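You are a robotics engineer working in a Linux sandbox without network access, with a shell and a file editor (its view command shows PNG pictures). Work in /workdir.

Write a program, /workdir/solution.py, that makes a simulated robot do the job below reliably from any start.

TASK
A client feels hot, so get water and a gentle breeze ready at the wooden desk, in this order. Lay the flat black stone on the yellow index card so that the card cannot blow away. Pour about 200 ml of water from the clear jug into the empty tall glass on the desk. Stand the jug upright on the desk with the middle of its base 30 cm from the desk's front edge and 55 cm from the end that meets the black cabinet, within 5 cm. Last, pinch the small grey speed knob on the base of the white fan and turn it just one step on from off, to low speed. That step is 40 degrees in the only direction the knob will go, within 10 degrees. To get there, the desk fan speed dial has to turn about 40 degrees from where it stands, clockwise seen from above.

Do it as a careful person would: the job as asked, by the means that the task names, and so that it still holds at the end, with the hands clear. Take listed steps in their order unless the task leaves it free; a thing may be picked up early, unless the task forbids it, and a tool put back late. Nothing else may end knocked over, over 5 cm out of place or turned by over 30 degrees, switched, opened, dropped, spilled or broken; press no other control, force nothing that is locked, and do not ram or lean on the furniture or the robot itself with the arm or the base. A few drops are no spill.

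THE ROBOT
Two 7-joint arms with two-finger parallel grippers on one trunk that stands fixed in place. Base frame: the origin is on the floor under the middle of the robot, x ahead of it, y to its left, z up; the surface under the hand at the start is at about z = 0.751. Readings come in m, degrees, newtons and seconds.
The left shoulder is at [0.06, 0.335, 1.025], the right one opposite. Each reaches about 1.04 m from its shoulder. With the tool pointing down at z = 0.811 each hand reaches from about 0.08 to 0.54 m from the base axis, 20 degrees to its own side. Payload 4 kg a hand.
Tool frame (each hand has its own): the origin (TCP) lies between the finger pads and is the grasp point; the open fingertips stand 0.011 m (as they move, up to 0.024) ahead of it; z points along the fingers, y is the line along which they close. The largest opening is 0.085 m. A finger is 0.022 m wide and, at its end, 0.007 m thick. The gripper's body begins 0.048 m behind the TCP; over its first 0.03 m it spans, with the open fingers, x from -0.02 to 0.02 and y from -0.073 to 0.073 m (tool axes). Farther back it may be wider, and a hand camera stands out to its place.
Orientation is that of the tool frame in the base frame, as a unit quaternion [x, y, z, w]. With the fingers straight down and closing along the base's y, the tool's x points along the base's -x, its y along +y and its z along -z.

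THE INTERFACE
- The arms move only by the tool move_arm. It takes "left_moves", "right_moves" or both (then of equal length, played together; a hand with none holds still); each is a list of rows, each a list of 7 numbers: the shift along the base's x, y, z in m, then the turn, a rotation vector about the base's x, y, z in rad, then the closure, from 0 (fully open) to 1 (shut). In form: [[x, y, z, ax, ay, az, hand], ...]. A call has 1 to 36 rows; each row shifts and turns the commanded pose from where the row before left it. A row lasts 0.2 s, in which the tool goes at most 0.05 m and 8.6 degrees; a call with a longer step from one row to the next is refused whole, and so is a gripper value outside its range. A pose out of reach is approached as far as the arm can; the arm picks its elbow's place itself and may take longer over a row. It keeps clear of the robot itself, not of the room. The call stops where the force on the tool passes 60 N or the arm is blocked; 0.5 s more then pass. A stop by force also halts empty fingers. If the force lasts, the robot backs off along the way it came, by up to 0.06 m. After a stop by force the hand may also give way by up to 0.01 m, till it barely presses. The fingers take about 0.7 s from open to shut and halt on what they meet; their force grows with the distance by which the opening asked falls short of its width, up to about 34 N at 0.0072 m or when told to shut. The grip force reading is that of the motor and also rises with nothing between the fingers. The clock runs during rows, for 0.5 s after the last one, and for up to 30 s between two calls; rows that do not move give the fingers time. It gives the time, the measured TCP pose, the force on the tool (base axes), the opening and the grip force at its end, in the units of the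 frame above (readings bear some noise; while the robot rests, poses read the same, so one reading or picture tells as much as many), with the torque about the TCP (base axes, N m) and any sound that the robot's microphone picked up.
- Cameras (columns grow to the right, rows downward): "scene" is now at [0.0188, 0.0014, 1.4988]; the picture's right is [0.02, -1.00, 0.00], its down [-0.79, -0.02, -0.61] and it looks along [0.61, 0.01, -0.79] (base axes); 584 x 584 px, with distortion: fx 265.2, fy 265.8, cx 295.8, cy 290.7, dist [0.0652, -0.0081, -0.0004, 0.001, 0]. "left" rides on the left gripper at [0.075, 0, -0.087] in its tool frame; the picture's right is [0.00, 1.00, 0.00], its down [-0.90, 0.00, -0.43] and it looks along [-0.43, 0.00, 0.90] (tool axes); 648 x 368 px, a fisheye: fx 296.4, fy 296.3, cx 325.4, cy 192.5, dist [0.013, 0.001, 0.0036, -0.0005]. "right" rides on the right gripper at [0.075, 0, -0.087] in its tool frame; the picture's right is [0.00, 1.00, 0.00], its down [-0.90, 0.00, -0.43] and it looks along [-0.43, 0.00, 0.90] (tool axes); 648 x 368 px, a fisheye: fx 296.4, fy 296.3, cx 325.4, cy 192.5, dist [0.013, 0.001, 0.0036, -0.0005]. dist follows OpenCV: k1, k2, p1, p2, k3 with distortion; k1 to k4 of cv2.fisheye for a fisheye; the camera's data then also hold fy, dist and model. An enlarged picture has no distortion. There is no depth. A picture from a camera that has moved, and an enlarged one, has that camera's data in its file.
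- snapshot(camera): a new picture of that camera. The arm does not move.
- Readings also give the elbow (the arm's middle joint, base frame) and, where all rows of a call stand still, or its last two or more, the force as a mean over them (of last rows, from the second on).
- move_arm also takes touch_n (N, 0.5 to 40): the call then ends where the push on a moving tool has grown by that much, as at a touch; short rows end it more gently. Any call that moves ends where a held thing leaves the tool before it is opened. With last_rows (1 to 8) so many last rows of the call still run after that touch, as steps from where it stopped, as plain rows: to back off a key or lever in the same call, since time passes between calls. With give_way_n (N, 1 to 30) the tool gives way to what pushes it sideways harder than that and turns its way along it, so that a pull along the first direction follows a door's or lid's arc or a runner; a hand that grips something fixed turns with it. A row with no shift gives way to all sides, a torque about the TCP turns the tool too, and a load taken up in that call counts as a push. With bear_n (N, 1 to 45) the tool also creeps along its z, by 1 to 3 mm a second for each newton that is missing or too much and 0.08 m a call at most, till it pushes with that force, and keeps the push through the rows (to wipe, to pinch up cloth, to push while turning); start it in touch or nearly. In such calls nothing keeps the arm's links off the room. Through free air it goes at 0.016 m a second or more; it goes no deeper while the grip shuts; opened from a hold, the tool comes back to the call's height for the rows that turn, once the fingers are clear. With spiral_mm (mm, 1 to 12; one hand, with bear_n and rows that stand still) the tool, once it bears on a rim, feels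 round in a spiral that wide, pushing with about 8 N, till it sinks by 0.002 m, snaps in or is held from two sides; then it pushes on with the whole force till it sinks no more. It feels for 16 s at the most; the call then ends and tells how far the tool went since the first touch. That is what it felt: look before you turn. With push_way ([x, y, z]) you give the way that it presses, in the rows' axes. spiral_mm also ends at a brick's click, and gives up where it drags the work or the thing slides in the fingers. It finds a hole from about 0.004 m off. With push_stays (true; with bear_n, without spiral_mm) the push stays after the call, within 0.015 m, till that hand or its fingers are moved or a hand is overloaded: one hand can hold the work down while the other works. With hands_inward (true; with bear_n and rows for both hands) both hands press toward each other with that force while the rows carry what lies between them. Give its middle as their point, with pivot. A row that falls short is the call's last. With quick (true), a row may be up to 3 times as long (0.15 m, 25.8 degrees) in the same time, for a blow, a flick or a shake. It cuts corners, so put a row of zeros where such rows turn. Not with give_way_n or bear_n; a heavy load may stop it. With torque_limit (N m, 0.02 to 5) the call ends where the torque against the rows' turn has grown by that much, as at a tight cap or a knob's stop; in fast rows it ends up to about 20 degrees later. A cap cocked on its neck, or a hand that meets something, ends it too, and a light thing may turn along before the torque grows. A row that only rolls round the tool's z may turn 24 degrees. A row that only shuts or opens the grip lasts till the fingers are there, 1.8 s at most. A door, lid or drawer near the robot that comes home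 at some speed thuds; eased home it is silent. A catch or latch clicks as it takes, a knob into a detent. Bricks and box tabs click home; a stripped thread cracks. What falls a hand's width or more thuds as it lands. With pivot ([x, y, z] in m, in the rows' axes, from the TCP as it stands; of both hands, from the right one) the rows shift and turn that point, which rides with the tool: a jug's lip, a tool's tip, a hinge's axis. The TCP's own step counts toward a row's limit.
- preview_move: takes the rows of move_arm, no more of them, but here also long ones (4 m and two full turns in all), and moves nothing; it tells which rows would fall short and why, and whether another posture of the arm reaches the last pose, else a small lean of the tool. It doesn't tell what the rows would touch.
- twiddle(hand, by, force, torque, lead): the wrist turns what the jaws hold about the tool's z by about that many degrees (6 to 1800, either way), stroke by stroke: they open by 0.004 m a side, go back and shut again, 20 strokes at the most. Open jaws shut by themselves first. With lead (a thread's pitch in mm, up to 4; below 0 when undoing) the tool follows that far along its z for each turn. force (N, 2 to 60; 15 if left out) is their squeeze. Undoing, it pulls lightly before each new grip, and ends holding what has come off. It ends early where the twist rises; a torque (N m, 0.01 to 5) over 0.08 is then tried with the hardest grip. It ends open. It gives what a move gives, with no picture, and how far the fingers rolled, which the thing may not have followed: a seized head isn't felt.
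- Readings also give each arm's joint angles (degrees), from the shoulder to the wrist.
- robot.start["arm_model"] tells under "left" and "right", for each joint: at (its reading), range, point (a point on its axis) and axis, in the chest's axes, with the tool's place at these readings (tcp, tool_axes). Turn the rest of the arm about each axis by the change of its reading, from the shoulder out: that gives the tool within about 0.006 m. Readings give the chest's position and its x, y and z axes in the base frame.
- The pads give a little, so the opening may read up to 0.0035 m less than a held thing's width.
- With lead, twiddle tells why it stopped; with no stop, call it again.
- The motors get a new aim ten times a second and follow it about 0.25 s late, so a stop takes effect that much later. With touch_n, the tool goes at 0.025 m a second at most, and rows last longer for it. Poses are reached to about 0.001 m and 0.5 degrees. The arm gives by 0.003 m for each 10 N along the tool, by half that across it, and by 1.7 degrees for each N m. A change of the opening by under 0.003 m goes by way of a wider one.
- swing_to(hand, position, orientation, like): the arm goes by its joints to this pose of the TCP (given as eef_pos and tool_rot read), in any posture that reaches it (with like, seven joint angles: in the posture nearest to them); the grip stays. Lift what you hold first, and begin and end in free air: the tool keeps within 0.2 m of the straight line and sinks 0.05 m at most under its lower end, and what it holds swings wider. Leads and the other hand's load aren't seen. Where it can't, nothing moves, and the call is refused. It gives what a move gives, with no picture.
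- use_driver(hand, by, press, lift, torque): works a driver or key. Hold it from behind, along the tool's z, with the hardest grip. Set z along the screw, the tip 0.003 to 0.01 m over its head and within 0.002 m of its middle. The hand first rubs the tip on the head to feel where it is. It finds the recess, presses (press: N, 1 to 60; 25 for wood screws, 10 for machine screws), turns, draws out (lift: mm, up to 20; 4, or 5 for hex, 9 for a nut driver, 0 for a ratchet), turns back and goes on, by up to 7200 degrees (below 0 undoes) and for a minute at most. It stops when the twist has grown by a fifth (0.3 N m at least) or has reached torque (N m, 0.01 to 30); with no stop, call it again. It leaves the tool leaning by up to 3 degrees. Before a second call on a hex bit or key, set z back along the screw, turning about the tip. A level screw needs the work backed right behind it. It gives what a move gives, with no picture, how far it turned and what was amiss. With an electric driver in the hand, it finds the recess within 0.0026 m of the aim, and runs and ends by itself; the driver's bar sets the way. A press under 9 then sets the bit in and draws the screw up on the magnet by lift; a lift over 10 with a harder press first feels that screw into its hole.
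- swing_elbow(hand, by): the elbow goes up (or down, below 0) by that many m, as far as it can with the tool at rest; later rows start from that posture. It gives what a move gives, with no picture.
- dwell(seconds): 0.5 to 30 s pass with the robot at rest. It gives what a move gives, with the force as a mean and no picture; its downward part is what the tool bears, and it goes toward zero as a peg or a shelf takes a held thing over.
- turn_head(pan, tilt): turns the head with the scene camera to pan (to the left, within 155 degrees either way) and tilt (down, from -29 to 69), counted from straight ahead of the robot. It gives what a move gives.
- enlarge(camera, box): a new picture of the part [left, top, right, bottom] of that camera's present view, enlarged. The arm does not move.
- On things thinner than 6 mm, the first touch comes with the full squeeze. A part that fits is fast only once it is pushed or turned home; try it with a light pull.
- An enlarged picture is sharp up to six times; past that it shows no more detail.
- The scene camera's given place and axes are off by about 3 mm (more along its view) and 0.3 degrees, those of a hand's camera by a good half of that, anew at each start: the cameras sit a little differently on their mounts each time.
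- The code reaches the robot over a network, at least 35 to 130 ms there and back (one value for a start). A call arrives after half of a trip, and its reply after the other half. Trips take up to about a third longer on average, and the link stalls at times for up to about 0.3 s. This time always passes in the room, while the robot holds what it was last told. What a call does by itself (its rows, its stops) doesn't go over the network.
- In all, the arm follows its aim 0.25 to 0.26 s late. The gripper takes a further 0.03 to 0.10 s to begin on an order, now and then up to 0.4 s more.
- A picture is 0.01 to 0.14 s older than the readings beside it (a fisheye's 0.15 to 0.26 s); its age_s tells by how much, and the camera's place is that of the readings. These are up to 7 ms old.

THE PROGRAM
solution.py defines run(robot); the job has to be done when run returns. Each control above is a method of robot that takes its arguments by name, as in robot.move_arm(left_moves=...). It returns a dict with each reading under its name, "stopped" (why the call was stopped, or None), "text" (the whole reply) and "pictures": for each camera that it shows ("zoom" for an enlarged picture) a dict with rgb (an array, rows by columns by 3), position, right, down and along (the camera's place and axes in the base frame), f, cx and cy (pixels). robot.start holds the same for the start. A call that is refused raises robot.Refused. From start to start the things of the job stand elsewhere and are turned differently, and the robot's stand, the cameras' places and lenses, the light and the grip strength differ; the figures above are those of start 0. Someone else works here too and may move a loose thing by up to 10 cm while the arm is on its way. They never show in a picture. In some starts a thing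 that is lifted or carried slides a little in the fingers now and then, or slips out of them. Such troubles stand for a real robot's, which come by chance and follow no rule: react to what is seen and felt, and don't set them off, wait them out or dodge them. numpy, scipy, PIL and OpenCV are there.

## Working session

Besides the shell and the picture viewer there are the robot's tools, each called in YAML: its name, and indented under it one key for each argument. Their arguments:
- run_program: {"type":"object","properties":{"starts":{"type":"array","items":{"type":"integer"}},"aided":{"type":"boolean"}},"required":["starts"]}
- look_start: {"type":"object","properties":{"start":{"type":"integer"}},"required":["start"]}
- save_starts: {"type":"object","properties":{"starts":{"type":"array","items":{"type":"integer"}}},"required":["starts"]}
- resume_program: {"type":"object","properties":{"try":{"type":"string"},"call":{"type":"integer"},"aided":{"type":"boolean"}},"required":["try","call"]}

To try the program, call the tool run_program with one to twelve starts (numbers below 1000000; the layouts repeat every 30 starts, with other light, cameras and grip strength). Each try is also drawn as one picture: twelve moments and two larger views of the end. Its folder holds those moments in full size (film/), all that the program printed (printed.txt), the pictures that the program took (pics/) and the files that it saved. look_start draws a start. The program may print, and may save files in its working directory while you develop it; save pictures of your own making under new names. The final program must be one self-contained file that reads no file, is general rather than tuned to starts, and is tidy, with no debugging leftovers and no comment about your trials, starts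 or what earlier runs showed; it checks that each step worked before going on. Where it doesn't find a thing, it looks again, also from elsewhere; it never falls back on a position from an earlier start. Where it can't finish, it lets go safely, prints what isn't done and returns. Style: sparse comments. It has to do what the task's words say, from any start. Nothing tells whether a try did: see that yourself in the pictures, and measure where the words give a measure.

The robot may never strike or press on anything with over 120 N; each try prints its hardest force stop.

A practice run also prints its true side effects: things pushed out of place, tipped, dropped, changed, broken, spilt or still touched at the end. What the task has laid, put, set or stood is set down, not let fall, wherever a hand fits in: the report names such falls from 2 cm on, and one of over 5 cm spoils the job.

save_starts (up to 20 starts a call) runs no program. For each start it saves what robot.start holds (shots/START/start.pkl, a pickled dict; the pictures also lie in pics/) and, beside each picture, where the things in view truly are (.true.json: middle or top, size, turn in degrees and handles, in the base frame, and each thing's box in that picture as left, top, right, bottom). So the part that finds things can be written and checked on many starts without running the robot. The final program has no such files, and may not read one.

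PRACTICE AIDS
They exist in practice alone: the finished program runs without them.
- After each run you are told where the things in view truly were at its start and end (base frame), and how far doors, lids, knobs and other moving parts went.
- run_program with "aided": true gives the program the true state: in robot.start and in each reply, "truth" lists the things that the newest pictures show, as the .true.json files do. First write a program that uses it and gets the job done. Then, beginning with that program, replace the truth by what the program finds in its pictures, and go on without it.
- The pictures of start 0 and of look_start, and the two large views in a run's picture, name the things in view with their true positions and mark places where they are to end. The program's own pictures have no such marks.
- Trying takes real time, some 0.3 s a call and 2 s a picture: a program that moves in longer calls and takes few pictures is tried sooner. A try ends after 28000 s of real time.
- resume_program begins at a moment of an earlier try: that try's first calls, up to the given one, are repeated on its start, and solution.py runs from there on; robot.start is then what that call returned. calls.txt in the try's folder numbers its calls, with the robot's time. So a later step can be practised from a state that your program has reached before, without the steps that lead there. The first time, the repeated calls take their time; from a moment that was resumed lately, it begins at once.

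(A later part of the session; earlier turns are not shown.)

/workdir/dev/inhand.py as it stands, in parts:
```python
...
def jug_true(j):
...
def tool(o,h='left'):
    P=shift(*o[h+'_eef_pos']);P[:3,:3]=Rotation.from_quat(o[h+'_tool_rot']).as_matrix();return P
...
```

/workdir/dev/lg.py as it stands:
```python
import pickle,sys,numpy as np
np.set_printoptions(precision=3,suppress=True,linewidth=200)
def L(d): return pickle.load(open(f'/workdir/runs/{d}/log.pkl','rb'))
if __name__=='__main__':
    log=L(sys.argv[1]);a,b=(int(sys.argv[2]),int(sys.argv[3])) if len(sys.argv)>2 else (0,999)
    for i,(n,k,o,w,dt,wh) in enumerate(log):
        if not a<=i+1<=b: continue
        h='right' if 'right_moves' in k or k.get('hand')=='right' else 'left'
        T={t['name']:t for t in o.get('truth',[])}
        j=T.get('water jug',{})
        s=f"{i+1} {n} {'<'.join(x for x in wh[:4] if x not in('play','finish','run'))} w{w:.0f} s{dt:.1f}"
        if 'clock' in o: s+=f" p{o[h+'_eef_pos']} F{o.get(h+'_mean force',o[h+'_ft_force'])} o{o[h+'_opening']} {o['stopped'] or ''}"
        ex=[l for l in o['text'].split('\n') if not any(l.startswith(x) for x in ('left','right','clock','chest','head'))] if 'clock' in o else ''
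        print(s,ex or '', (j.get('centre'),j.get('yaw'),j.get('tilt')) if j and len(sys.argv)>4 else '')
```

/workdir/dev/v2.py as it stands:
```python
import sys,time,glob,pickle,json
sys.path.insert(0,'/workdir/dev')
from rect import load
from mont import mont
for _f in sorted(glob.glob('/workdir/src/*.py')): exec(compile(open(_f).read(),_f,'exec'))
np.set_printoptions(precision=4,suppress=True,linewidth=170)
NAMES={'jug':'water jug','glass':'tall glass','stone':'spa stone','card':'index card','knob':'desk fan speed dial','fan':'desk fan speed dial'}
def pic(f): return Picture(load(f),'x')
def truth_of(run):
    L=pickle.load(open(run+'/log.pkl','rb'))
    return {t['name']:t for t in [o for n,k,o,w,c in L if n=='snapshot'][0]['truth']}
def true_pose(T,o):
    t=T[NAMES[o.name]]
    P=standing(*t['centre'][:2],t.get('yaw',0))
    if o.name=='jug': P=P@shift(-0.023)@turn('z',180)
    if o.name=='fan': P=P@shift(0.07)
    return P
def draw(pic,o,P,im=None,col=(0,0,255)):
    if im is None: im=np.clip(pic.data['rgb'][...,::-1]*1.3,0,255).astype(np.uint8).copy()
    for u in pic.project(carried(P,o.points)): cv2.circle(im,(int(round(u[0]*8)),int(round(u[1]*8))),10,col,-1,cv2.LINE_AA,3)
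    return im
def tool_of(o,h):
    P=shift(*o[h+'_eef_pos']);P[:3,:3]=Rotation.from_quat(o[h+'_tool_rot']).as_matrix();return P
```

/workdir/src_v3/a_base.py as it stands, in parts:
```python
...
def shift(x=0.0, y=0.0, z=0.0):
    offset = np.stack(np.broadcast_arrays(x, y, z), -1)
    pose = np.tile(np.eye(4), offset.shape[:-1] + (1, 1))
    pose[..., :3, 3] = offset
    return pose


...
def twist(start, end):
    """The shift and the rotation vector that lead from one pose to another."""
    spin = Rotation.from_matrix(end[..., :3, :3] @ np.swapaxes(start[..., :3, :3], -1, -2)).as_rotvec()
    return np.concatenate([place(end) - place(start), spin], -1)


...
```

```bash
cd /workdir/dev; python lg.py 012_start64 75 130 1 | grep -v -E "enlarge|give_way" | cut -c1-220; python inhand.py 012_start64 012_start76 012_start62 | grep -v -E "dose|tilt_by|give_way|fill" | cut -c1-200
```

```text
75 move_arm go<take<move_jug w5 s2.1 p[0.9011, 0.0242, 0.9493] F[-0.1, 0.3, -4.4] o0.0101 stopped in row 5 (left hand): the arm was blocked; the commanded pose is now the measured one ['stops so far: 1', 'stopped in row 
76 move_arm open<holds<clear w2 s0.7 p[0.9011, 0.0241, 0.9493] F[0.84, -0.74, -3.24] o0.0101  ['stops so far: 1'] ([0.926, 0.059, 0.856], -21.0, 0)
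77 move_arm go<clear w4 s1.8 p[0.9012, 0.0235, 0.949] F[2.1, -2.1, 1.3] o0.0101 stopped in row 6 (left hand): the force on the tool changed by as much as was asked; the commanded pose now lies on the row's line, as far a
83 move_arm open<let_go<clear w2 s1.2 p[0.9023, 0.0222, 0.9502] F[0.13, 0.28, -0.3] o0.0359  ['stops so far: 1'] ([0.926, 0.059, 0.856], -21.0, 0)
85 move_arm go<let_go<clear w2 s1.1 p[0.8948, 0.0224, 0.9565] F[-0.7, 0.2, 0.1] o0.0359  ['stops so far: 1'] ([0.926, 0.059, 0.856], -21.0, 0)
87 move_arm go<let_go<clear w2 s1.1 p[0.8824, 0.0235, 0.9719] F[-0.4, -0.7, 0.0] o0.0359  ['stops so far: 1'] ([0.926, 0.059, 0.856], -21.0, 0)
89 move_arm go<let_go<clear w4 s1.3 p[0.8626, 0.0248, 0.9932] F[0.2, -0.1, -0.4] o0.0359  ['stops so far: 1'] ([0.926, 0.059, 0.856], -21.0, 0)
91 move_arm go<let_go<clear w3 s1.5 p[0.834, 0.0258, 1.0242] F[0.8, 0.8, 0.2] o0.0359  ['stops so far: 1'] ([0.926, 0.059, 0.856], -21.0, 0)
92 move_arm go<park<clear w4 s2.4 p[0.6455, 0.1273, 1.0809] F[0.9, -0.1, -0.6] o0.0359  ['stops so far: 1'] ([0.926, 0.059, 0.856], -21.0, 0)
93 swing_to swing<park<clear w7 s4.6 p[0.2995, 0.4898, 1.2103] F[0.2, 0.6, -1.3] o0.0359  ['stops so far: 1'] ([0.926, 0.059, 0.856], -21.0, 0)
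96 move_arm open<hover<take w48 s31.1 p[0.2999, 0.4897, 1.2102] F[-0.27, -0.15, -0.05] o0.0359  ['stops so far: 1'] ([0.926, 0.059, 0.856], -21.0, 0)
97 swing_to swing<hover<take<move_jug w10 s4.9 p[0.6257, 0.1206, 1.0803] F[0.1, 0.3, 0.1] o0.0359  ['stops so far: 1'] ([0.926, 0.059, 0.856], -21.0, 0)
98 move_arm go<hover<take w4 s2.3 p[0.8194, 0.0713, 1.018] F[-1.3, 0.6, -0.6] o0.0359  ['stops so far: 1'] ([0.926, 0.059, 0.856], -21.0, 0)
99 snapshot snapshot<hover<take<move_jug w6 s0.0  ([0.926, 0.059, 0.856], -21.0, 0)
100 move_arm go<hover<take w2 s1.2 p[0.8212, 0.0626, 1.0173] F[0.6, 0.3, 0.0] o0.0359  ['stops so far: 1'] ([0.926, 0.059, 0.856], -21.0, 0)
101 move_arm go<feel_to<take w7 s4.9 p[0.8829, 0.0266, 0.9477] F[-0.6, -0.1, 0.0] o0.0359  ['stops so far: 1'] ([0.926, 0.059, 0.856], -21.0, 0)
102 move_arm open<pinch<take w3 s1.2 p[0.8837, 0.0282, 0.9491] F[1.58, 1.26, 0.93] o0.0108  ['stops so far: 1'] ([0.926, 0.059, 0.856], -21.0, 0)
103 move_arm go<take<move_jug w4 s1.5 p[0.881, 0.0295, 0.9511] F[1.4, 1.9, -7.1] o0.0098  ['stops so far: 1'] ([0.925, 0.059, 0.857], -22.0, 1)
104 move_arm go<take<move_jug w16 s6.8 p[0.6906, 0.0277, 0.9773] F[0.5, -0.7, -15.2] o0.0086  ['stops so far: 1'] ([0.737, 0.051, 0.883], -21.0, 4)
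105 move_arm go<take<move_jug w5 s1.7 p[0.6902, 0.0273, 0.9912] F[0.8, 0.4, -15.5] o0.0086  ['stops so far: 1'] ([0.741, 0.059, 0.902], -22.0, 5)
106 move_arm open<pinch<check_hold w2 s0.8 p[0.6905, 0.0271, 0.9917] F[-0.07, -0.15, -15.47] o0.0086  ['stops so far: 1'] ([0.742, 0.059, 0.902], -22.0, 5)
107 snapshot snapshot<hangs_true<put_jug<move_jug w3 s0.0  ([0.742, 0.059, 0.902], -22.0, 5)
109 move_arm go<carry<put_jug w15 s5.4 p[0.527, 0.1341, 0.9905] F[-0.4, 0.2, -15.6] o0.0086  ['stops so far: 1'] ([0.566, 0.181, 0.901], -3.0, 5)
110 move_arm open<pinch<check_hold w3 s0.7 p[0.5272, 0.1341, 0.9907] F[-0.24, -0.09, -15.02] o0.0086  ['stops so far: 1'] ([0.566, 0.181, 0.902], -3.0, 5)
111 snapshot snapshot<hangs_true<put_jug<move_jug w4 s0.0  ([0.566, 0.181, 0.902], -3.0, 5)
113 move_arm go<set_down<put_jug w3 s1.4 p[0.5272, 0.1341, 0.9908] F[-0.04, 0.07, -15.21] o0.0086  ['stops so far: 1'] ([0.566, 0.181, 0.902], -3.0, 5)
114 move_arm go<set_down<put_jug w8 s3.3 p[0.526, 0.1333, 0.952] F[-0.1, -0.6, -15.0] o0.0086 stopped in row 14 (left hand): the force on the tool changed by as much as was asked; the commanded pose now lies on the row's
115 move_arm go<set_down<put_jug w4 s1.5 p[0.528, 0.1352, 0.9535] F[1.3, 1.7, -10.2] o0.0086  ['stops so far: 1'] ([0.565, 0.176, 0.861], -2.0, 4)
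118 move_arm open<let_go<set_down w14 s2.8 p[0.5234, 0.1361, 0.952] F[0.11, -0.25, -1.35] o0.0365  ['stops so far: 1'] ([0.567, 0.176, 0.856], -2.0, 0)
120 move_arm go<let_go<set_down w2 s1.2 p[0.5196, 0.1368, 0.956] F[0.0, -0.3, -0.2] o0.0365  ['stops so far: 1'] ([0.567, 0.176, 0.856], -2.0, 0)
122 move_arm go<let_go<set_down w3 s2.0 p[0.5054, 0.1386, 0.9694] F[-0.1, 0.7, -0.6] o0.0365  ['stops so far: 1'] ([0.567, 0.176, 0.856], -2.0, 0)
124 move_arm go<let_go<set_down w2 s1.4 p[0.4864, 0.1447, 0.9914] F[-0.8, -0.1, -0.1] o0.0365  ['stops so far: 1'] ([0.567, 0.176, 0.856], -2.0, 0)
126 move_arm go<let_go<set_down w2 s1.6 p[0.4572, 0.1488, 1.0192] F[-0.4, -1.0, 0.4] o0.0365  ['stops so far: 1'] ([0.567, 0.176, 0.856], -2.0, 0)
127 move_arm go<park<clear w2 s1.3 p[0.4579, 0.148, 1.0804] F[0.4, 0.0, -0.2] o0.0365  ['stops so far: 1'] ([0.567, 0.176, 0.856], -2.0, 0)
128 swing_to swing<park<clear w11 s7.8 p[0.3001, 0.4898, 1.2106] F[0.5, -0.1, -0.3] o0.0365  ['stops so far: 1'] ([0.567, 0.176, 0.856], -2.0, 0)
012_start64
  74 pinch      o11.7 tool-rot [0. 0. 0.] tcp in jug [-12.  42. 198.] lean fwd/side [ 0. -0.] foot -0 F2.1 T [ 0.26 -0.46  0.6 ] g43.2
  75 take       o10.1 tool-rot [-2.  1.  0.] tcp in jug [-12.  41. 198.] lean fwd/side [0. 0.] foot -0 F-4.4 T [ 0.18 -0.25  0.32] g42.9
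  76 holds      o10.1 tool-rot [-2.  1.  0.] tcp in jug [-12.  42. 198.] lean fwd/side [0. 0.] foot -0 F-2.0 T [ 0.14 -0.25  0.3 ] g42.7
  77 clear      o10.1 tool-rot [-2.  2.  0.] tcp in jug [-13.  42. 198.] lean fwd/side [ 0. -0.] foot -0 F1.3 T [ 0.03 -0.17  0.18] g42.5
  78 let_go     o10.1 tool-rot [-2.  2.  0.] tcp in jug [-12.  42. 199.] lean fwd/side [ 0. -0.] foot -0 F0.4 T [ 0.19 -0.37  0.19] g42.4
  79 let_go     o10.1 tool-rot [-2.  2.  0.] tcp in jug [-12.  42. 198.] lean fwd/side [0. 0.] foot -0 F2.5 T [ 0.22 -0.4   0.27] g43.1
  80 let_go     o10.1 tool-rot [-2.  2. -0.] tcp in jug [-12.  42. 198.] lean fwd/side [0. 0.] foot -0 F-1.0 T [ 0.23 -0.41  0.32] g42.5
  81 let_go     o10.1 tool-rot [-2.  2. -0.] tcp in jug [-12.  42. 198.] lean fwd/side [0. 0.] foot -0 F-0.4 T [ 0.21 -0.43  0.27] g42.2
  82 let_go     o10.1 tool-rot [-2.  2. -0.] tcp in jug [-12.  42. 198.] lean fwd/side [0. 0.] foot -0 F-0.7 T [ 0.23 -0.46  0.31] g43.0
 102 pinch      o10.8 tool-rot [0. 0. 0.] tcp in jug [  5.  44. 198.] lean fwd/side [0. 0.] foot -0 F1.4 T [ 0.34 -0.52  0.49] g42.5
 103 take       o9.8 tool-rot [0. 2. 2.] tcp in jug [  6.  42. 200.] lean fwd/side [ 0. -1.] foot -0 F-7.1 T [ 0.4  -0.34  0.45] g42.6
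 104 take       o8.6 tool-rot [-1.  3. -0.] tcp in jug [  7.  43. 199.] lean fwd/side [3. 3.] foot 22 F-15.2 T [-0.45 -0.09 -0.42] g42.8
 105 take       o8.6 tool-rot [-1.  3. -0.] tcp in jug [  7.  42. 199.] lean fwd/side [ 3. -4.] foot 40 F-15.5 T [-0.56 -0.28 -0.56] g42.9
 106 pinch      o8.6 tool-rot [-1.  3. -0.] tcp in jug [  7.  43. 200.] lean fwd/side [ 4. -3.] foot 40 F-15.1 T [-0.59 -0.2  -0.58] g42.8
 109 carry      o8.6 tool-rot [-2.  3. -1.] tcp in jug [  6.  45. 199.] lean fwd/side [ 4. -2.] foot 39 F-15.6 T [-0.58 -0.22 -0.57] g42.7
 110 pinch      o8.6 tool-rot [-2.  3. -1.] tcp in jug [  6.  45. 198.] lean fwd/side [ 4. -2.] foot 40 F-15.3 T [-0.58 -0.23 -0.54] g43.1
 113 set_down   o8.6 tool-rot [-2.  3. -1.] tcp in jug [  6.  45. 198.] lean fwd/side [ 4. -2.] foot 40 F-15.0 T [-0.57 -0.23 -0.54] g42.8
 114 set_down   o8.6 tool-rot [-2.  3. -1.] tcp in jug [  6.  45. 198.] lean fwd/side [ 4. -2.] foot 1 F-15.0 T [-0.61 -0.24 -0.56] g42.4
 115 set_down   o8.6 tool-rot [1. 3. 2.] tcp in jug [  8.  38. 201.] lean fwd/side [ 3. -2.] foot 0 F-10.2 T [-0.08 -0.32  0.  ] g43.3
 116 let_go     o8.6 tool-rot [1. 3. 2.] tcp in jug [  8.  38. 201.] lean fwd/side [ 3. -2.] foot 0 F-9.7 T [-0.08 -0.35  0.02] g42.8
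 117 let_go     o8.6 tool-rot [0. 3. 1.] tcp in jug [  6.  40. 201.] lean fwd/side [ 4. -1.] foot -1 F2.3 T [-0.02 -0.47  0.03] g42.6
 138 pinch      o15.0 tool-rot [0. 0. 0.] tcp in jug [-101.   -2.  129.] lean fwd/side [ 0. -0.] foot -0 F-0.2 T [-0.12 -0.01 -0.42] g42.8
 139 take       o14.8 tool-rot [-1.  0.  1.] tcp in jug [-102.   -3.  130.] lean fwd/side [2. 0.] foot 0 F-8.1 T [ 0.02  0.   -0.04] g42.7
 140 take       o14.8 tool-rot [-1.  1.  2.] tcp in jug [-102.   -2.  130.] lean fwd/side [3. 1.] foot -1 F-9.3 T [0.07 0.01 0.19] g42.7
 141 take       o17.2 tool-rot [3. 1. 9.] tcp in jug [-102.   -2.  129.] lean fwd/side [21.  1.] foot 121 F-15.0 T [ 0.36 -0.01  1.02] g42.9
 142 pinch      o17.2 tool-rot [3. 1. 9.] tcp in jug [-102.   -2.  129.] lean fwd/side [21.  1.] foot 121 F-15.0 T [ 0.39 -0.01  1.  ] g43.4
 172 holds      o14.7 tool-rot [ 4. -2.  1.] tcp in jug [-102.   -3.  128.] lean fwd/side [64. -2.] foot 125 F-12.5 T [-0.03 -0.02 -0.02] g42.9
 176 holds      o14.9 tool-rot [ 4. -1.  3.] tcp in jug [-102.   -3.  128.] lean fwd/side [15. -2.] foot 142 F-12.7 T [ 0.38 -0.03  0.93] g42.4
 178 carry      o16.8 tool-rot [ 4. -3.  8.] tcp in jug [-101.   -3.  128.] lean fwd/side [ 6. -2.] foot 101 F-13.7 T [ 0.42 -0.    1.13] g42.6
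 179 pinch      o16.8 tool-rot [ 4. -3.  8.] tcp in jug [-101.   -3.  128.] lean fwd/side [ 6. -2.] foot 101 F-13.7 T [0.37 0.01 1.11] g43.1
 181 carry      o16.8 tool-rot [ 5. -3.  9.] tcp in jug [-101.   -2.  128.] lean fwd/side [ 1. -2.] foot 113 F-12.7 T [ 0.43 -0.04  1.16] g42.8
 182 pinch      o16.8 tool-rot [ 5. -2.  9.] tcp in jug [-102.   -3.  127.] lean fwd/side [ 1. -2.] foot 113 F-13.1 T [ 0.44 -0.02  1.18] g42.7
 184 set_down   o16.8 tool-rot [ 3. -1.  9.] tcp in jug [-102.   -3.  128.] lean fwd/side [0. 1.] foot 113 F-13.3 T [ 0.39 -0.04  1.18] g43.0
 185 set_down   o16.8 tool-rot [ 5. -2.  9.] tcp in jug [-102.   -3.  128.] lean fwd/side [-1. -1.] foot 0 F-11.4 T [0.41 0.09 1.11] g43.2
 186 set_down   o15.5 tool-rot [-0. -1.  0.] tcp in jug [-101.   -3.  128.] lean fwd/side [1. 1.] foot -0 F-0.4 T [-0.21  0.03 -0.74] g43.1
 187 let_go     o15.5 tool-rot [-0. -1.  0.] tcp in jug [-101.   -3.  127.] lean fwd/side [1. 1.] foot -0 F1.4 T [-0.23 -0.01 -0.8 ] g42.9
012_start76
  60 pinch      o8.9 tool-rot [0. 0. 0.] tcp in jug [-24. -36. 191.] lean fwd/side [0. 0.] foot -0 F-0.1 T [-0.02 -0.26  0.08] g38.3
  61 take       o8.5 tool-rot [-1.  2. -0.] tcp in jug [-25. -36. 191.] lean fwd/side [0. 0.] foot -0 F-0.7 T [ 0.24 -0.05  0.05] g38.4
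  62 holds      o8.5 tool-rot [-0.  2. -0.] tcp in jug [-25. -36. 191.] lean fwd/side [0. 0.] foot -0 F1.0 T [ 0.24 -0.11  0.04] g38.5
  63 clear      o8.5 tool-rot [-0.  2. -0.] tcp in jug [-25. -36. 191.] lean fwd/side [0. 0.] foot -0 F-0.3 T [ 0.29 -0.01  0.06] g38.2
  64 let_go     o8.5 tool-rot [-0.  2. -0.] tcp in jug [-25. -36. 191.] lean fwd/side [0. 0.] foot -0 F0.3 T [ 0.24 -0.04  0.09] g37.5
  84 pinch      o8.4 tool-rot [0. 0. 0.] tcp in jug [ 12.  43. 191.] lean fwd/side [0. 0.] foot -0 F1.1 T [-0.45 -0.06 -0.23] g39.3
  85 take       o8.3 tool-rot [1. 2. 0.] tcp in jug [ 12.  43. 192.] lean fwd/side [0. 0.] foot -0 F-3.8 T [-0.35 -0.09 -0.18] g38.5
  86 holds      o8.3 tool-rot [1. 2. 0.] tcp in jug [ 12.  43. 192.] lean fwd/side [0. 0.] foot -0 F-1.1 T [-0.34 -0.11 -0.22] g39.2
  87 clear      o8.3 tool-rot [1. 2. 0.] tcp in jug [ 12.  43. 192.] lean fwd/side [0. 0.] foot -0 F0.8 T [-0.41  0.   -0.09] g39.0
  88 let_go     o8.3 tool-rot [1. 2. 0.] tcp in jug [ 12.  43. 192.] lean fwd/side [0. 0.] foot -0 F0.7 T [-0.3   0.07 -0.11] g39.3
  89 let_go     o8.3 tool-rot [1. 2. 0.] tcp in jug [ 12.  43. 192.] lean fwd/side [0. 0.] foot -0 F0.2 T [-0.19 -0.01 -0.22] g38.9
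  90 let_go     o8.3 tool-rot [1. 2. 0.] tcp in jug [ 12.  43. 192.] lean fwd/side [0. 0.] foot -0 F0.1 T [-0.24  0.24 -0.21] g38.6
 110 pinch      o10.7 tool-rot [0. 0. 0.] tcp in jug [  8.  46. 199.] lean fwd/side [-0.  1.] foot -1 F2.9 T [-0.06 -0.24 -0.39] g37.8
 111 take       o9.4 tool-rot [ 0.  1. -1.] tcp in jug [  8.  43. 200.] lean fwd/side [-1.  2.] foot 0 F-10.5 T [-0.17 -0.15 -0.13] g39.1
 112 take       o7.5 tool-rot [ 5.  7. -4.] tcp in jug [  9.  46. 202.] lean fwd/side [-8.  2.] foot 14 F-15.8 T [ 0.41 -0.17  0.45] g38.9
 113 take       o7.9 tool-rot [ 7.  7. -1.] tcp in jug [  9.  49. 201.] lean fwd/side [-7.  0.] foot 33 F-15.4 T [ 0.55 -0.19  0.51] g38.9
 114 pinch      o7.9 tool-rot [ 7.  7. -1.] tcp in jug [  9.  49. 200.] lean fwd/side [-7.  0.] foot 33 F-15.5 T [ 0.54 -0.16  0.51] g39.1
 117 carry      o7.5 tool-rot [10. 12. -1.] tcp in jug [  9.  47. 213.] lean fwd/side [-5.  1.] foot 25 F-14.8 T [ 0.52 -0.14  0.37] g38.5
 118 pinch      o7.5 tool-rot [10. 12. -1.] tcp in jug [  9.  47. 213.] lean fwd/side [-5.  1.] foot 25 F-14.6 T [ 0.52 -0.14  0.36] g38.8
 121 carry      o7.5 tool-rot [11. 15. -3.] tcp in jug [ 11.  43. 217.] lean fwd/side [-4. -1.] foot 36 F-14.6 T [ 0.56 -0.08  0.37] g38.7
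 122 pinch      o7.5 tool-rot [14. 14.  0.] tcp in jug [ 10.  51. 215.] lean fwd/side [-3.  2.] foot 32 F-14.1 T [ 0.55 -0.09  0.38] g38.7
 125 carry      o8.0 tool-rot [15. 15.  1.] tcp in jug [  9.  50. 215.] lean fwd/side [-1. -0.] foot 39 F-15.4 T [ 0.68 -0.05  0.39] g38.9
 126 pinch      o8.0 tool-rot [15. 15.  1.] tcp in jug [ 10.  50. 215.] lean fwd/side [-1. -0.] foot 40 F-15.0 T [0.67 0.01 0.44] g38.9
 129 set_down   o8.0 tool-rot [15. 15.  1.] tcp in jug [  9.  50. 216.] lean fwd/side [0. 0.] foot 42 F-15.0 T [ 0.64 -0.02  0.42] g38.7
 130 set_down   o7.6 tool-rot [19. 17.  0.] tcp in jug [ 11.  51. 220.] lean fwd/side [-2.  2.] foot -0 F-13.4 T [0.62 0.04 0.36] g38.9
 131 set_down   o6.5 tool-rot [15. 16. -2.] tcp in jug [  9.  51. 220.] lean fwd/side [-2.  2.] foot -0 F-11.8 T [ 0.24 -0.01  0.1 ] g39.0
 132 let_go     o6.5 tool-rot [15. 16. -2.] tcp in jug [  8.  50. 220.] lean fwd/side [-2.  3.] foot -0 F-12.5 T [0.25 0.03 0.11] g38.9
 133 let_go     o6.5 tool-rot [14. 16. -2.] tcp in jug [ 10.  50. 220.] lean fwd/side [-2.  2.] foot -0 F-3.5 T [ 0.27 -0.04  0.13] g38.8
 134 let_go     o6.5 tool-rot [14. 16. -2.] tcp in jug [ 10.  50. 220.] lean fwd/side [-2.  2.] foot -0 F-1.0 T [ 0.23 -0.13  0.11] g38.7
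 135 let_go     o6.0 tool-rot [14. 16. -3.] tcp in jug [  9.  50. 221.] lean fwd/side [-2.  1.] foot -0 F-1.9 T [ 0.18 -0.13  0.08] g38.7
 136 let_go     o6.0 tool-rot [12. 17. -5.] tcp in jug [ 10.  46. 222.] lean fwd/side [-2. -1.] foot -0 F-1.5 T [ 0.2 -0.1  0.1] g38.3
 137 let_go     o6.0 tool-rot [13. 17. -4.] tcp in jug [ 10.  48. 221.] lean fwd/side [-2.  0.] foot -0 F-1.1 T [ 0.19 -0.11  0.09] g38.5
 138 let_go     o6.0 tool-rot [13. 16. -5.] tcp in jug [  9.  48. 221.] lean fwd/side [-1. -0.] foot 0 F-0.1 T [ 0.24 -0.17  0.11] g38.7
 139 let_go     o6.0 tool-rot [13. 16. -5.] tcp in jug [  9.  48. 221.] lean fwd/side [-1. -0.] foot 0 F-0.4 T [ 0.23 -0.23  0.04] g38.4
 140 let_go     o6.0 tool-rot [13. 15. -3.] tcp in jug [  8.  52. 220.] lean fwd/side [-0.  1.] foot -1 F-0.9 T [ 0.2  -0.2   0.06] g39.1
 141 let_go     o6.0 tool-rot [13. 15. -3.] tcp in jug [  8.  52. 220.] lean fwd/side [-0.  1.] foot -1 F-0.7 T [ 0.2  -0.23  0.07] g38.7
 142 let_go     o6.0 tool-rot [13. 15. -4.] tcp in jug [  9.  50. 221.] lean fwd/side [-0.  0.] foot -0 F0.3 T [ 0.26 -0.32  0.05] g38.4
 143 let_go     o6.0 tool-rot [13. 15. -4.] tcp in jug [  9.  50. 221.] lean fwd/side [-0. -0.] foot -0 F2.2 T [ 0.21 -0.23  0.05] g38.3
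 144 let_go     o6.0 tool-rot [13. 15. -4.] tcp in jug [  9.  51. 220.] lean fwd/side [-0. -0.] foot -0 F2.8 T [ 0.25 -0.27  0.01] g38.6
 145 let_go     o6.0 tool-rot [13. 15. -5.] tcp in jug [  9.  50. 221.] lean fwd/side [ 0. -0.] foot -0 F0.6 T [ 0.27 -0.35  0.01] g38.8
 166 pinch      o15.0 tool-rot [0. 0. 0.] tcp in jug [-102.    0.  130.] lean fwd/side [ 0. -0.] foot -0 F0.4 T [-0.08 -0.06 -0.37] g38.4
 167 take       o15.0 tool-rot [-0.  2.  1.] tcp in jug [-102.    0.  130.] lean fwd/side [2. 2.] foot -1 F-11.6 T [0.22 0.06 0.55] g38.7
 168 take       o15.3 tool-rot [ 0. -1.  1.] tcp in jug [-102.   -0.  130.] lean fwd/side [ 3. -1.] foot 0 F-11.7 T [ 0.21 -0.03  0.74] g38.6
 169 take       o17.5 tool-rot [ 4. -2.  9.] tcp in jug [-102.    0.  129.] lean fwd/side [21. -2.] foot 52 F-15.0 T [0.36 0.02 1.05] g38.9
 170 pinch      o17.5 tool-rot [ 4. -2.  8.] tcp in jug [-102.    1.  130.] lean fwd/side [21. -2.] foot 52 F-15.1 T [0.39 0.05 0.98] g38.9
 204 holds      o14.8 tool-rot [ 5. -3. -2.] tcp in jug [-103.   -5.  132.] lean fwd/side [64. -2.] foot 101 F-12.8 T [-0.07 -0.02 -0.08] g38.9
 208 holds      o15.6 tool-rot [ 6. -6.  1.] tcp in jug [-102.   -5.  132.] lean fwd/side [16. -3.] foot 80 F-13.0 T [ 0.31 -0.11  0.95] g38.8
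 210 carry      o17.0 tool-rot [ 6. -8.  7.] tcp in jug [-102.   -6.  131.] lean fwd/side [ 4. -3.] foot 38 F-14.1 T [ 0.31 -0.13  1.16] g38.9
 211 pinch      o17.4 tool-rot [ 5. -4.  7.] tcp in jug [-102.   -5.  131.] lean fwd/side [5. 2.] foot 38 F-13.8 T [ 0.3  -0.1   1.15] g38.5
 213 carry      o17.4 tool-rot [ 6. -8.  8.] tcp in jug [-102.   -5.  131.] lean fwd/side [ 0. -2.] foot 45 F-13.4 T [ 0.32 -0.09  1.24] g38.9
 214 pinch      o17.4 tool-rot [ 6. -8.  7.] tcp in jug [-102.   -5.  132.] lean fwd/side [ 0. -2.] foot 45 F-12.4 T [ 0.3  -0.09  1.2 ] g38.9
 216 set_down   o17.8 tool-rot [ 6. -8.  8.] tcp in jug [-102.   -5.  131.] lean fwd/side [-0. -0.] foot 46 F-13.7 T [ 0.31 -0.08  1.17] g38.8
 217 set_down   o17.8 tool-rot [ 6. -8.  9.] tcp in jug [-102.   -5.  131.] lean fwd/side [-0. -0.] foot -0 F-9.9 T [ 0.25 -0.08  1.14] g38.7
 218 set_down   o15.3 tool-rot [ 1. -7.  0.] tcp in jug [-102.   -6.  130.] lean fwd/side [1. 1.] foot -0 F-1.2 T [-0.14  0.09 -0.52] g38.5
 219 let_go     o15.3 tool-rot [ 2. -9.  0.] tcp in jug [-102.   -5.  130.] lean fwd/side [ 1. -1.] foot -0 F-1.0 T [-0.13  0.04 -0.6 ] g38.7
012_start62
  59 pinch      o9.1 tool-rot [0. 0. 0.] tcp in jug [-27. -35. 191.] lean fwd/side [ 0. -0.] foot -0 F0.9 T [ 0.09 -0.19  0.23] g31.9
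  60 take       o8.6 tool-rot [-1.  2.  1.] tcp in jug [-27. -35. 192.] lean fwd/side [-0.  0.] foot -0 F-4.8 T [ 0.35 -0.06  0.09] g31.2
  61 holds      o8.6 tool-rot [-0.  1.  1.] tcp in jug [-27. -35. 192.] lean fwd/side [-0.  0.] foot -0 F-3.5 T [ 0.34 -0.06  0.03] g30.6
  62 clear      o8.3 tool-rot [-1.  2.  1.] tcp in jug [-27. -36. 192.] lean fwd/side [-0.  0.] foot -0 F-0.8 T [ 0.09 -0.04  0.04] g30.8
  63 let_go     o8.3 tool-rot [-1.  2.  1.] tcp in jug [-27. -35. 192.] lean fwd/side [0. 0.] foot -0 F0.4 T [ 0.27 -0.01  0.16] g31.8
  64 let_go     o8.3 tool-rot [-1.  2.  1.] tcp in jug [-27. -35. 192.] lean fwd/side [0. 0.] foot -0 F-0.5 T [ 0.23 -0.04  0.24] g31.5
  65 let_go     o8.3 tool-rot [-1.  2.  1.] tcp in jug [-27. -35. 192.] lean fwd/side [0. 0.] foot -0 F0.3 T [ 0.23 -0.03  0.24] g31.4
  85 pinch      o10.7 tool-rot [0. 0. 0.] tcp in jug [ -8.  42. 200.] lean fwd/side [-1. -1.] foot -1 F2.3 T [-0.05 -0.15 -0.31] g31.3
  86 take       o8.1 tool-rot [ 4.  3. -1.] tcp in jug [ -8.  44. 201.] lean fwd/side [-2.  5.] foot 0 F-11.9 T [ 0.25 -0.24  0.35] g31.8
  87 take       o8.1 tool-rot [ 8.  7. -2.] tcp in jug [ -7.  45. 202.] lean fwd/side [-6.  5.] foot 14 F-15.2 T [ 0.37 -0.19  0.39] g31.7
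  88 take       o8.6 tool-rot [ 8.  7. -0.] tcp in jug [ -7.  44. 203.] lean fwd/side [-7.  1.] foot 33 F-16.2 T [ 0.5  -0.18  0.48] g31.7
  89 pinch      o8.6 tool-rot [9. 7. 1.] tcp in jug [ -8.  47. 202.] lean fwd/side [-6.  2.] foot 32 F-16.0 T [ 0.44 -0.1   0.45] g31.7
  92 carry      o9.2 tool-rot [9. 7. 1.] tcp in jug [ -7.  45. 203.] lean fwd/side [-7.  2.] foot 31 F-14.7 T [ 0.46 -0.18  0.45] g32.1
  93 pinch      o9.2 tool-rot [9. 7. 1.] tcp in jug [ -7.  45. 203.] lean fwd/side [-7.  2.] foot 31 F-14.9 T [ 0.43 -0.17  0.46] g31.4
  96 carry      o9.2 tool-rot [9. 7. 1.] tcp in jug [ -7.  46. 203.] lean fwd/side [-1. -1.] foot 40 F-15.0 T [0.57 0.11 0.4 ] g31.8
  97 pinch      o9.2 tool-rot [10.  8.  2.] tcp in jug [ -8.  48. 202.] lean fwd/side [-0.  1.] foot 41 F-15.3 T [0.55 0.17 0.44] g31.4
 100 carry      o9.2 tool-rot [9. 7. 2.] tcp in jug [ -8.  47. 203.] lean fwd/side [-3.  3.] foot 41 F-15.4 T [0.53 0.04 0.41] g31.8
 101 pinch      o9.2 tool-rot [10.  7.  2.] tcp in jug [ -8.  46. 203.] lean fwd/side [-3.  3.] foot 40 F-15.8 T [0.45 0.01 0.39] g31.9
 104 set_down   o9.2 tool-rot [9. 7. 1.] tcp in jug [ -7.  45. 203.] lean fwd/side [-4.  3.] foot 40 F-15.0 T [ 0.44 -0.08  0.37] g32.2
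 105 set_down   o9.2 tool-rot [9. 7. 1.] tcp in jug [ -8.  44. 204.] lean fwd/side [-3.  2.] foot -0 F-12.7 T [ 0.43 -0.06  0.35] g31.7
 106 set_down   o7.3 tool-rot [ 7.  7. -3.] tcp in jug [ -7.  46. 203.] lean fwd/side [-3.  4.] foot -1 F-12.9 T [ 0.13 -0.3   0.23] g31.9
 107 let_go     o7.3 tool-rot [ 7.  6. -3.] tcp in jug [ -7.  46. 203.] lean fwd/side [-3.  4.] foot -1 F-12.9 T [ 0.25 -0.13  0.16] g32.1
 108 let_go     o7.3 tool-rot [ 7.  7. -3.] tcp in jug [ -8.  46. 203.] lean fwd/side [-3.  4.] foot -1 F-3.0 T [ 0.15 -0.24  0.15] g31.9
 109 let_go     o7.3 tool-rot [ 7.  6. -3.] tcp in jug [ -8.  46. 203.] lean fwd/side [-3.  4.] foot -1 F0.0 T [ 0.06 -0.3   0.1 ] g32.2
 110 let_go     o7.3 tool-rot [ 7.  7. -3.] tcp in jug [ -8.  46. 203.] lean fwd/side [-4.  3.] foot -1 F1.7 T [-0.04 -0.31 -0.  ] g31.6
 111 let_go     o7.3 tool-rot [ 6.  6. -4.] tcp in jug [ -8.  44. 204.] lean fwd/side [-3.  2.] foot -0 F1.8 T [-0.06 -0.34 -0.04] g32.3
 112 let_go     o7.3 tool-rot [ 6.  7. -4.] tcp in jug [ -8.  44. 204.] lean fwd/side [-3.  2.] foot -0 F-0.1 T [-0.05 -0.24 -0.12] g31.6
 113 let_go     o7.3 tool-rot [ 6.  7. -5.] tcp in jug [ -7.  44. 204.] lean fwd/side [-4.  1.] foot -0 F0.9 T [-0.13 -0.3  -0.12] g31.3
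 114 let_go     o7.3 tool-rot [ 6.  7. -5.] tcp in jug [ -7.  44. 204.] lean fwd/side [-4.  1.] foot -0 F-0.1 T [-0.16 -0.33 -0.11] g30.8
 115 let_go     o7.3 tool-rot [ 6.  7. -4.] tcp in jug [ -7.  45. 203.] lean fwd/side [-3.  2.] foot -0 F-1.9 T [-0.19 -0.42 -0.16] g31.9
 116 let_go     o7.3 tool-rot [ 7.  7. -4.] tcp in jug [ -7.  45. 203.] lean fwd/side [-3.  2.] foot -1 F0.5 T [-0.21 -0.39 -0.21] g32.1
 137 pinch      o14.9 tool-rot [0. 0. 0.] tcp in jug [-102.    1.  130.] lean fwd/side [-0.  0.] foot -0 F-0.4 T [-0.07  0.05 -0.26] g31.8
 138 take       o14.9 tool-rot [ 0. -0.  0.] tcp in jug [-101.    1.  130.] lean fwd/side [ 2. -1.] foot 0 F-10.6 T [ 0.16 -0.02  0.48] g31.9
 139 take       o15.4 tool-rot [ 1. -1.  1.] tcp in jug [-101.    1.  130.] lean fwd/side [ 3. -1.] foot 0 F-11.2 T [ 0.26 -0.02  0.71] g31.9
 140 take       o19.4 tool-rot [ 4. -1. 10.] tcp in jug [-101.    1.  131.] lean fwd/side [23. -1.] foot 44 F-15.3 T [ 0.46 -0.02  1.03] g31.1
 141 pinch      o19.4 tool-rot [ 4. -1. 11.] tcp in jug [-101.    1.  132.] lean fwd/side [23. -1.] foot 46 F-15.3 T [0.35 0.06 0.92] g31.5
 173 holds      o14.6 tool-rot [ 3. -4. -2.] tcp in jug [-102.    0.  131.] lean fwd/side [64.  1.] foot 98 F-13.8 T [-0.02  0.   -0.06] g32.7
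 177 holds      o16.3 tool-rot [ 4. -2.  5.] tcp in jug [-102.    1.  131.] lean fwd/side [19.  0.] foot 69 F-12.6 T [ 0.31 -0.05  0.9 ] g32.0
 179 carry      o19.6 tool-rot [ 6. -6. 10.] tcp in jug [-101.    0.  131.] lean fwd/side [ 6. -2.] foot 28 F-13.4 T [0.29 0.02 1.13] g31.8
 180 pinch      o19.6 tool-rot [ 6. -7. 10.] tcp in jug [-101.   -0.  132.] lean fwd/side [ 5. -3.] foot 28 F-13.0 T [ 0.32 -0.01  1.13] g32.5
 182 carry      o19.6 tool-rot [ 5. -7. 12.] tcp in jug [-101.    0.  131.] lean fwd/side [ 1. -2.] foot 41 F-12.7 T [0.33 0.04 1.14] g31.8
 183 pinch      o19.6 tool-rot [ 5. -6. 12.] tcp in jug [-101.    0.  131.] lean fwd/side [ 2. -1.] foot 39 F-13.1 T [0.31 0.03 1.2 ] g31.6
 185 set_down   o19.9 tool-rot [ 6. -7. 12.] tcp in jug [-102.   -0.  131.] lean fwd/side [ 0. -2.] foot 43 F-14.0 T [ 0.35 -0.01  1.18] g31.7
 186 set_down   o19.9 tool-rot [ 5. -6. 12.] tcp in jug [-102.    0.  132.] lean fwd/side [-1. -1.] foot 0 F-11.8 T [0.27 0.02 1.08] g31.7
 187 set_down   o15.1 tool-rot [ 2. -5.  3.] tcp in jug [-102.    0.  129.] lean fwd/side [ 1. -0.] foot 1 F-7.3 T [-0.02  0.13  0.42] g31.8
 188 let_go     o15.1 tool-rot [ 2. -5.  3.] tcp in jug [-102.    0.  129.] lean fwd/side [ 1. -0.] foot 1 F-6.8 T [-0.01  0.15  0.41] g31.6
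 189 let_go     o15.1 tool-rot [ 2. -6.  2.] tcp in jug [-101.    0.  130.] lean fwd/side [ 0. -1.] foot -0 F-4.2 T [0.01 0.14 0.39] g31.7
 190 let_go     o14.9 tool-rot [ 2. -5.  1.] tcp in jug [-102.   -0.  130.] lean fwd/side [-0.  0.] foot 1 F-3.1 T [-0.05  0.24  0.39] g31.6
 191 let_go     o14.9 tool-rot [ 2. -5.  1.] tcp in jug [-102.    0.  130.] lean fwd/side [ 0. -0.] foot -0 F-2.1 T [-0.06  0.2   0.41] g31.8
 192 let_go     o14.9 tool-rot [ 2. -5.  1.] tcp in jug [-102.    0.  130.] lean fwd/side [ 0. -0.] foot -0 F2.6 T [-0.06  0.16  0.42] g31.6
 193 let_go     o14.9 tool-rot [ 2. -5.  1.] tcp in jug [-102.    0.  130.] lean fwd/side [ 0. -0.] foot -0 F2.6 T [-0.02  0.17  0.46] g32.5
 194 let_go     o14.9 tool-rot [ 2. -5.  1.] tcp in jug [-102.    0.  130.] lean fwd/side [-0. -0.] foot -0 F0.2 T [0.05 0.06 0.43] g32.3
```

```bash
cd /workdir/dev; python - <<'E'
from inhand import *
import os
for d in sorted(os.listdir('../runs')):
    if not d.startswith('012'): continue
    log=L(d)
    for i,r in enumerate(log):
        if 'left_moves' in r[1] and r[5][2]=='take' and 'move_jug' in r[5] and log[i-1][5][2]=='pinch':
            s=np.array(r[1]['left_moves'])[:,:6].sum(0)
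            A=tool(log[i-2][2]);B=tool(r[2]);aim=shift(*s[:3])@A
            e=twist(B,aim)
            out=f"{d} {i+1} x{A[0,3]:.2f} pitch {np.degrees(np.arcsin(-A[2,2])):.0f} raise {s[2]:.3f} err {norm(e[:3])*1000:.1f} mm {np.degrees(norm(e[3:])):.1f} deg F{r[2]['left_ft_force'][2]} dt{r[4]:.1f} {'BLOCKED' if r[2]['stopped'] else ''}"
            if not r[2]['stopped']:
                for k in range(i,i+40):
                    o=log[k][2]
                    if 'let_go' in log[k][5]: break
                    if 'clock' not in o: continue
                    j={t['name']:t for t in o['truth']}.get('water jug')
                    if j is None or log[k][5][2] not in('take','carry'): continue
                    J,_=jug_true(j);H=inv(J)@tool(o)
                    out+=f" | z{H[2,3]*1000:.0f} t{j['tilt']}"
                out+=f" g{o['left_gripper_force']}"
            print(out)
E
```

```text
012_start31 60 x0.91 pitch 45 raise 0.030 err 27.6 mm 1.0 deg F-0.7 dt1.0  | z199 t1 | z201 t20 | z201 t18 | z201 t19 g37.0
012_start34 75 x0.90 pitch 45 raise 0.030 err 26.8 mm 2.9 deg F-4.5 dt2.1 BLOCKED
012_start34 102 x0.88 pitch 45 raise 0.030 err 28.2 mm 1.4 deg F-8.2 dt1.6  | z197 t0 | z199 t6 | z198 t5 | z198 t6 g29.7
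012_start38 61 x0.78 pitch 60 raise 0.030 err 25.0 mm 1.4 deg F-10.2 dt1.6  | z190 t3 | z226 t11 | z227 t9 | z227 t7 g28.2
012_start38 101 x0.69 pitch 60 raise 0.010 err 6.0 mm 0.4 deg F-12.9 dt1.3  | z191 t2 | z191 t3 | z193 t6 | z194 t2 g30.3
012_start41 60 x0.93 pitch 45 raise 0.030 err 26.5 mm 2.2 deg F-5.2 dt1.6  | z200 t0 | z200 t5 | z201 t5 | z201 t5 | z203 t3 g40.7
012_start47 87 x0.85 pitch 60 raise 0.030 err 28.3 mm 2.2 deg F-3.9 dt2.1 BLOCKED
012_start47 111 x0.85 pitch 45 raise 0.030 err 23.7 mm 1.8 deg F-9.1 dt1.7  | z200 t3 | z202 t4 | z201 t4 | z203 t6 | z203 t6 | z203 t1 g30.5
012_start48 60 x0.85 pitch 45 raise 0.027 err 20.7 mm 1.6 deg F-10.6 dt1.7  | z201 t3 | z203 t14 | z203 t13 | z206 t7 | z212 t4 | z212 t4 g26.1
012_start62 60 x0.76 pitch 60 raise 0.030 err 29.4 mm 1.9 deg F-4.8 dt2.1 BLOCKED
012_start62 86 x0.77 pitch 45 raise 0.030 err 18.9 mm 2.2 deg F-11.9 dt1.6  | z201 t5 | z202 t8 | z203 t7 | z203 t7 | z203 t1 | z203 t4 g32.1
012_start64 75 x0.90 pitch 45 raise 0.030 err 27.8 mm 2.9 deg F-4.4 dt2.1 BLOCKED
012_start64 103 x0.88 pitch 45 raise 0.030 err 26.8 mm 2.1 deg F-7.1 dt1.5  | z200 t1 | z199 t4 | z199 t5 | z199 t5 g42.8
012_start66 87 x0.91 pitch 45 raise 0.030 err 26.5 mm 1.5 deg F-5.3 dt1.5  | z200 t0 | z199 t4 | z200 t4 | z199 t1 g42.6
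012_start72 62 x0.58 pitch 60 raise 0.010 err 7.3 mm 0.4 deg F-13.7 dt1.3  | z190 t2 | z190 t3 | z189 t4 | z192 t7 | z192 t7 | z195 t6 | z196 t4 g32.2
012_start73 82 x0.70 pitch 45 raise 0.010 err 5.8 mm 0.6 deg F-9.0 dt1.3  | z199 t1 | z198 t3 | z203 t11 | z203 t12 | z203 t11 | z203 t5 | z204 t1 g20.9
012_start76 61 x0.84 pitch 60 raise 0.030 err 30.2 mm 2.0 deg F-0.7 dt2.2 BLOCKED
012_start76 85 x0.87 pitch 60 raise 0.030 err 28.3 mm 2.8 deg F-3.8 dt2.1 BLOCKED
012_start76 111 x0.87 pitch 45 raise 0.028 err 22.1 mm 1.6 deg F-10.5 dt1.5  | z200 t2 | z202 t8 | z201 t7 | z213 t5 | z217 t4 | z215 t1 g38.9
```

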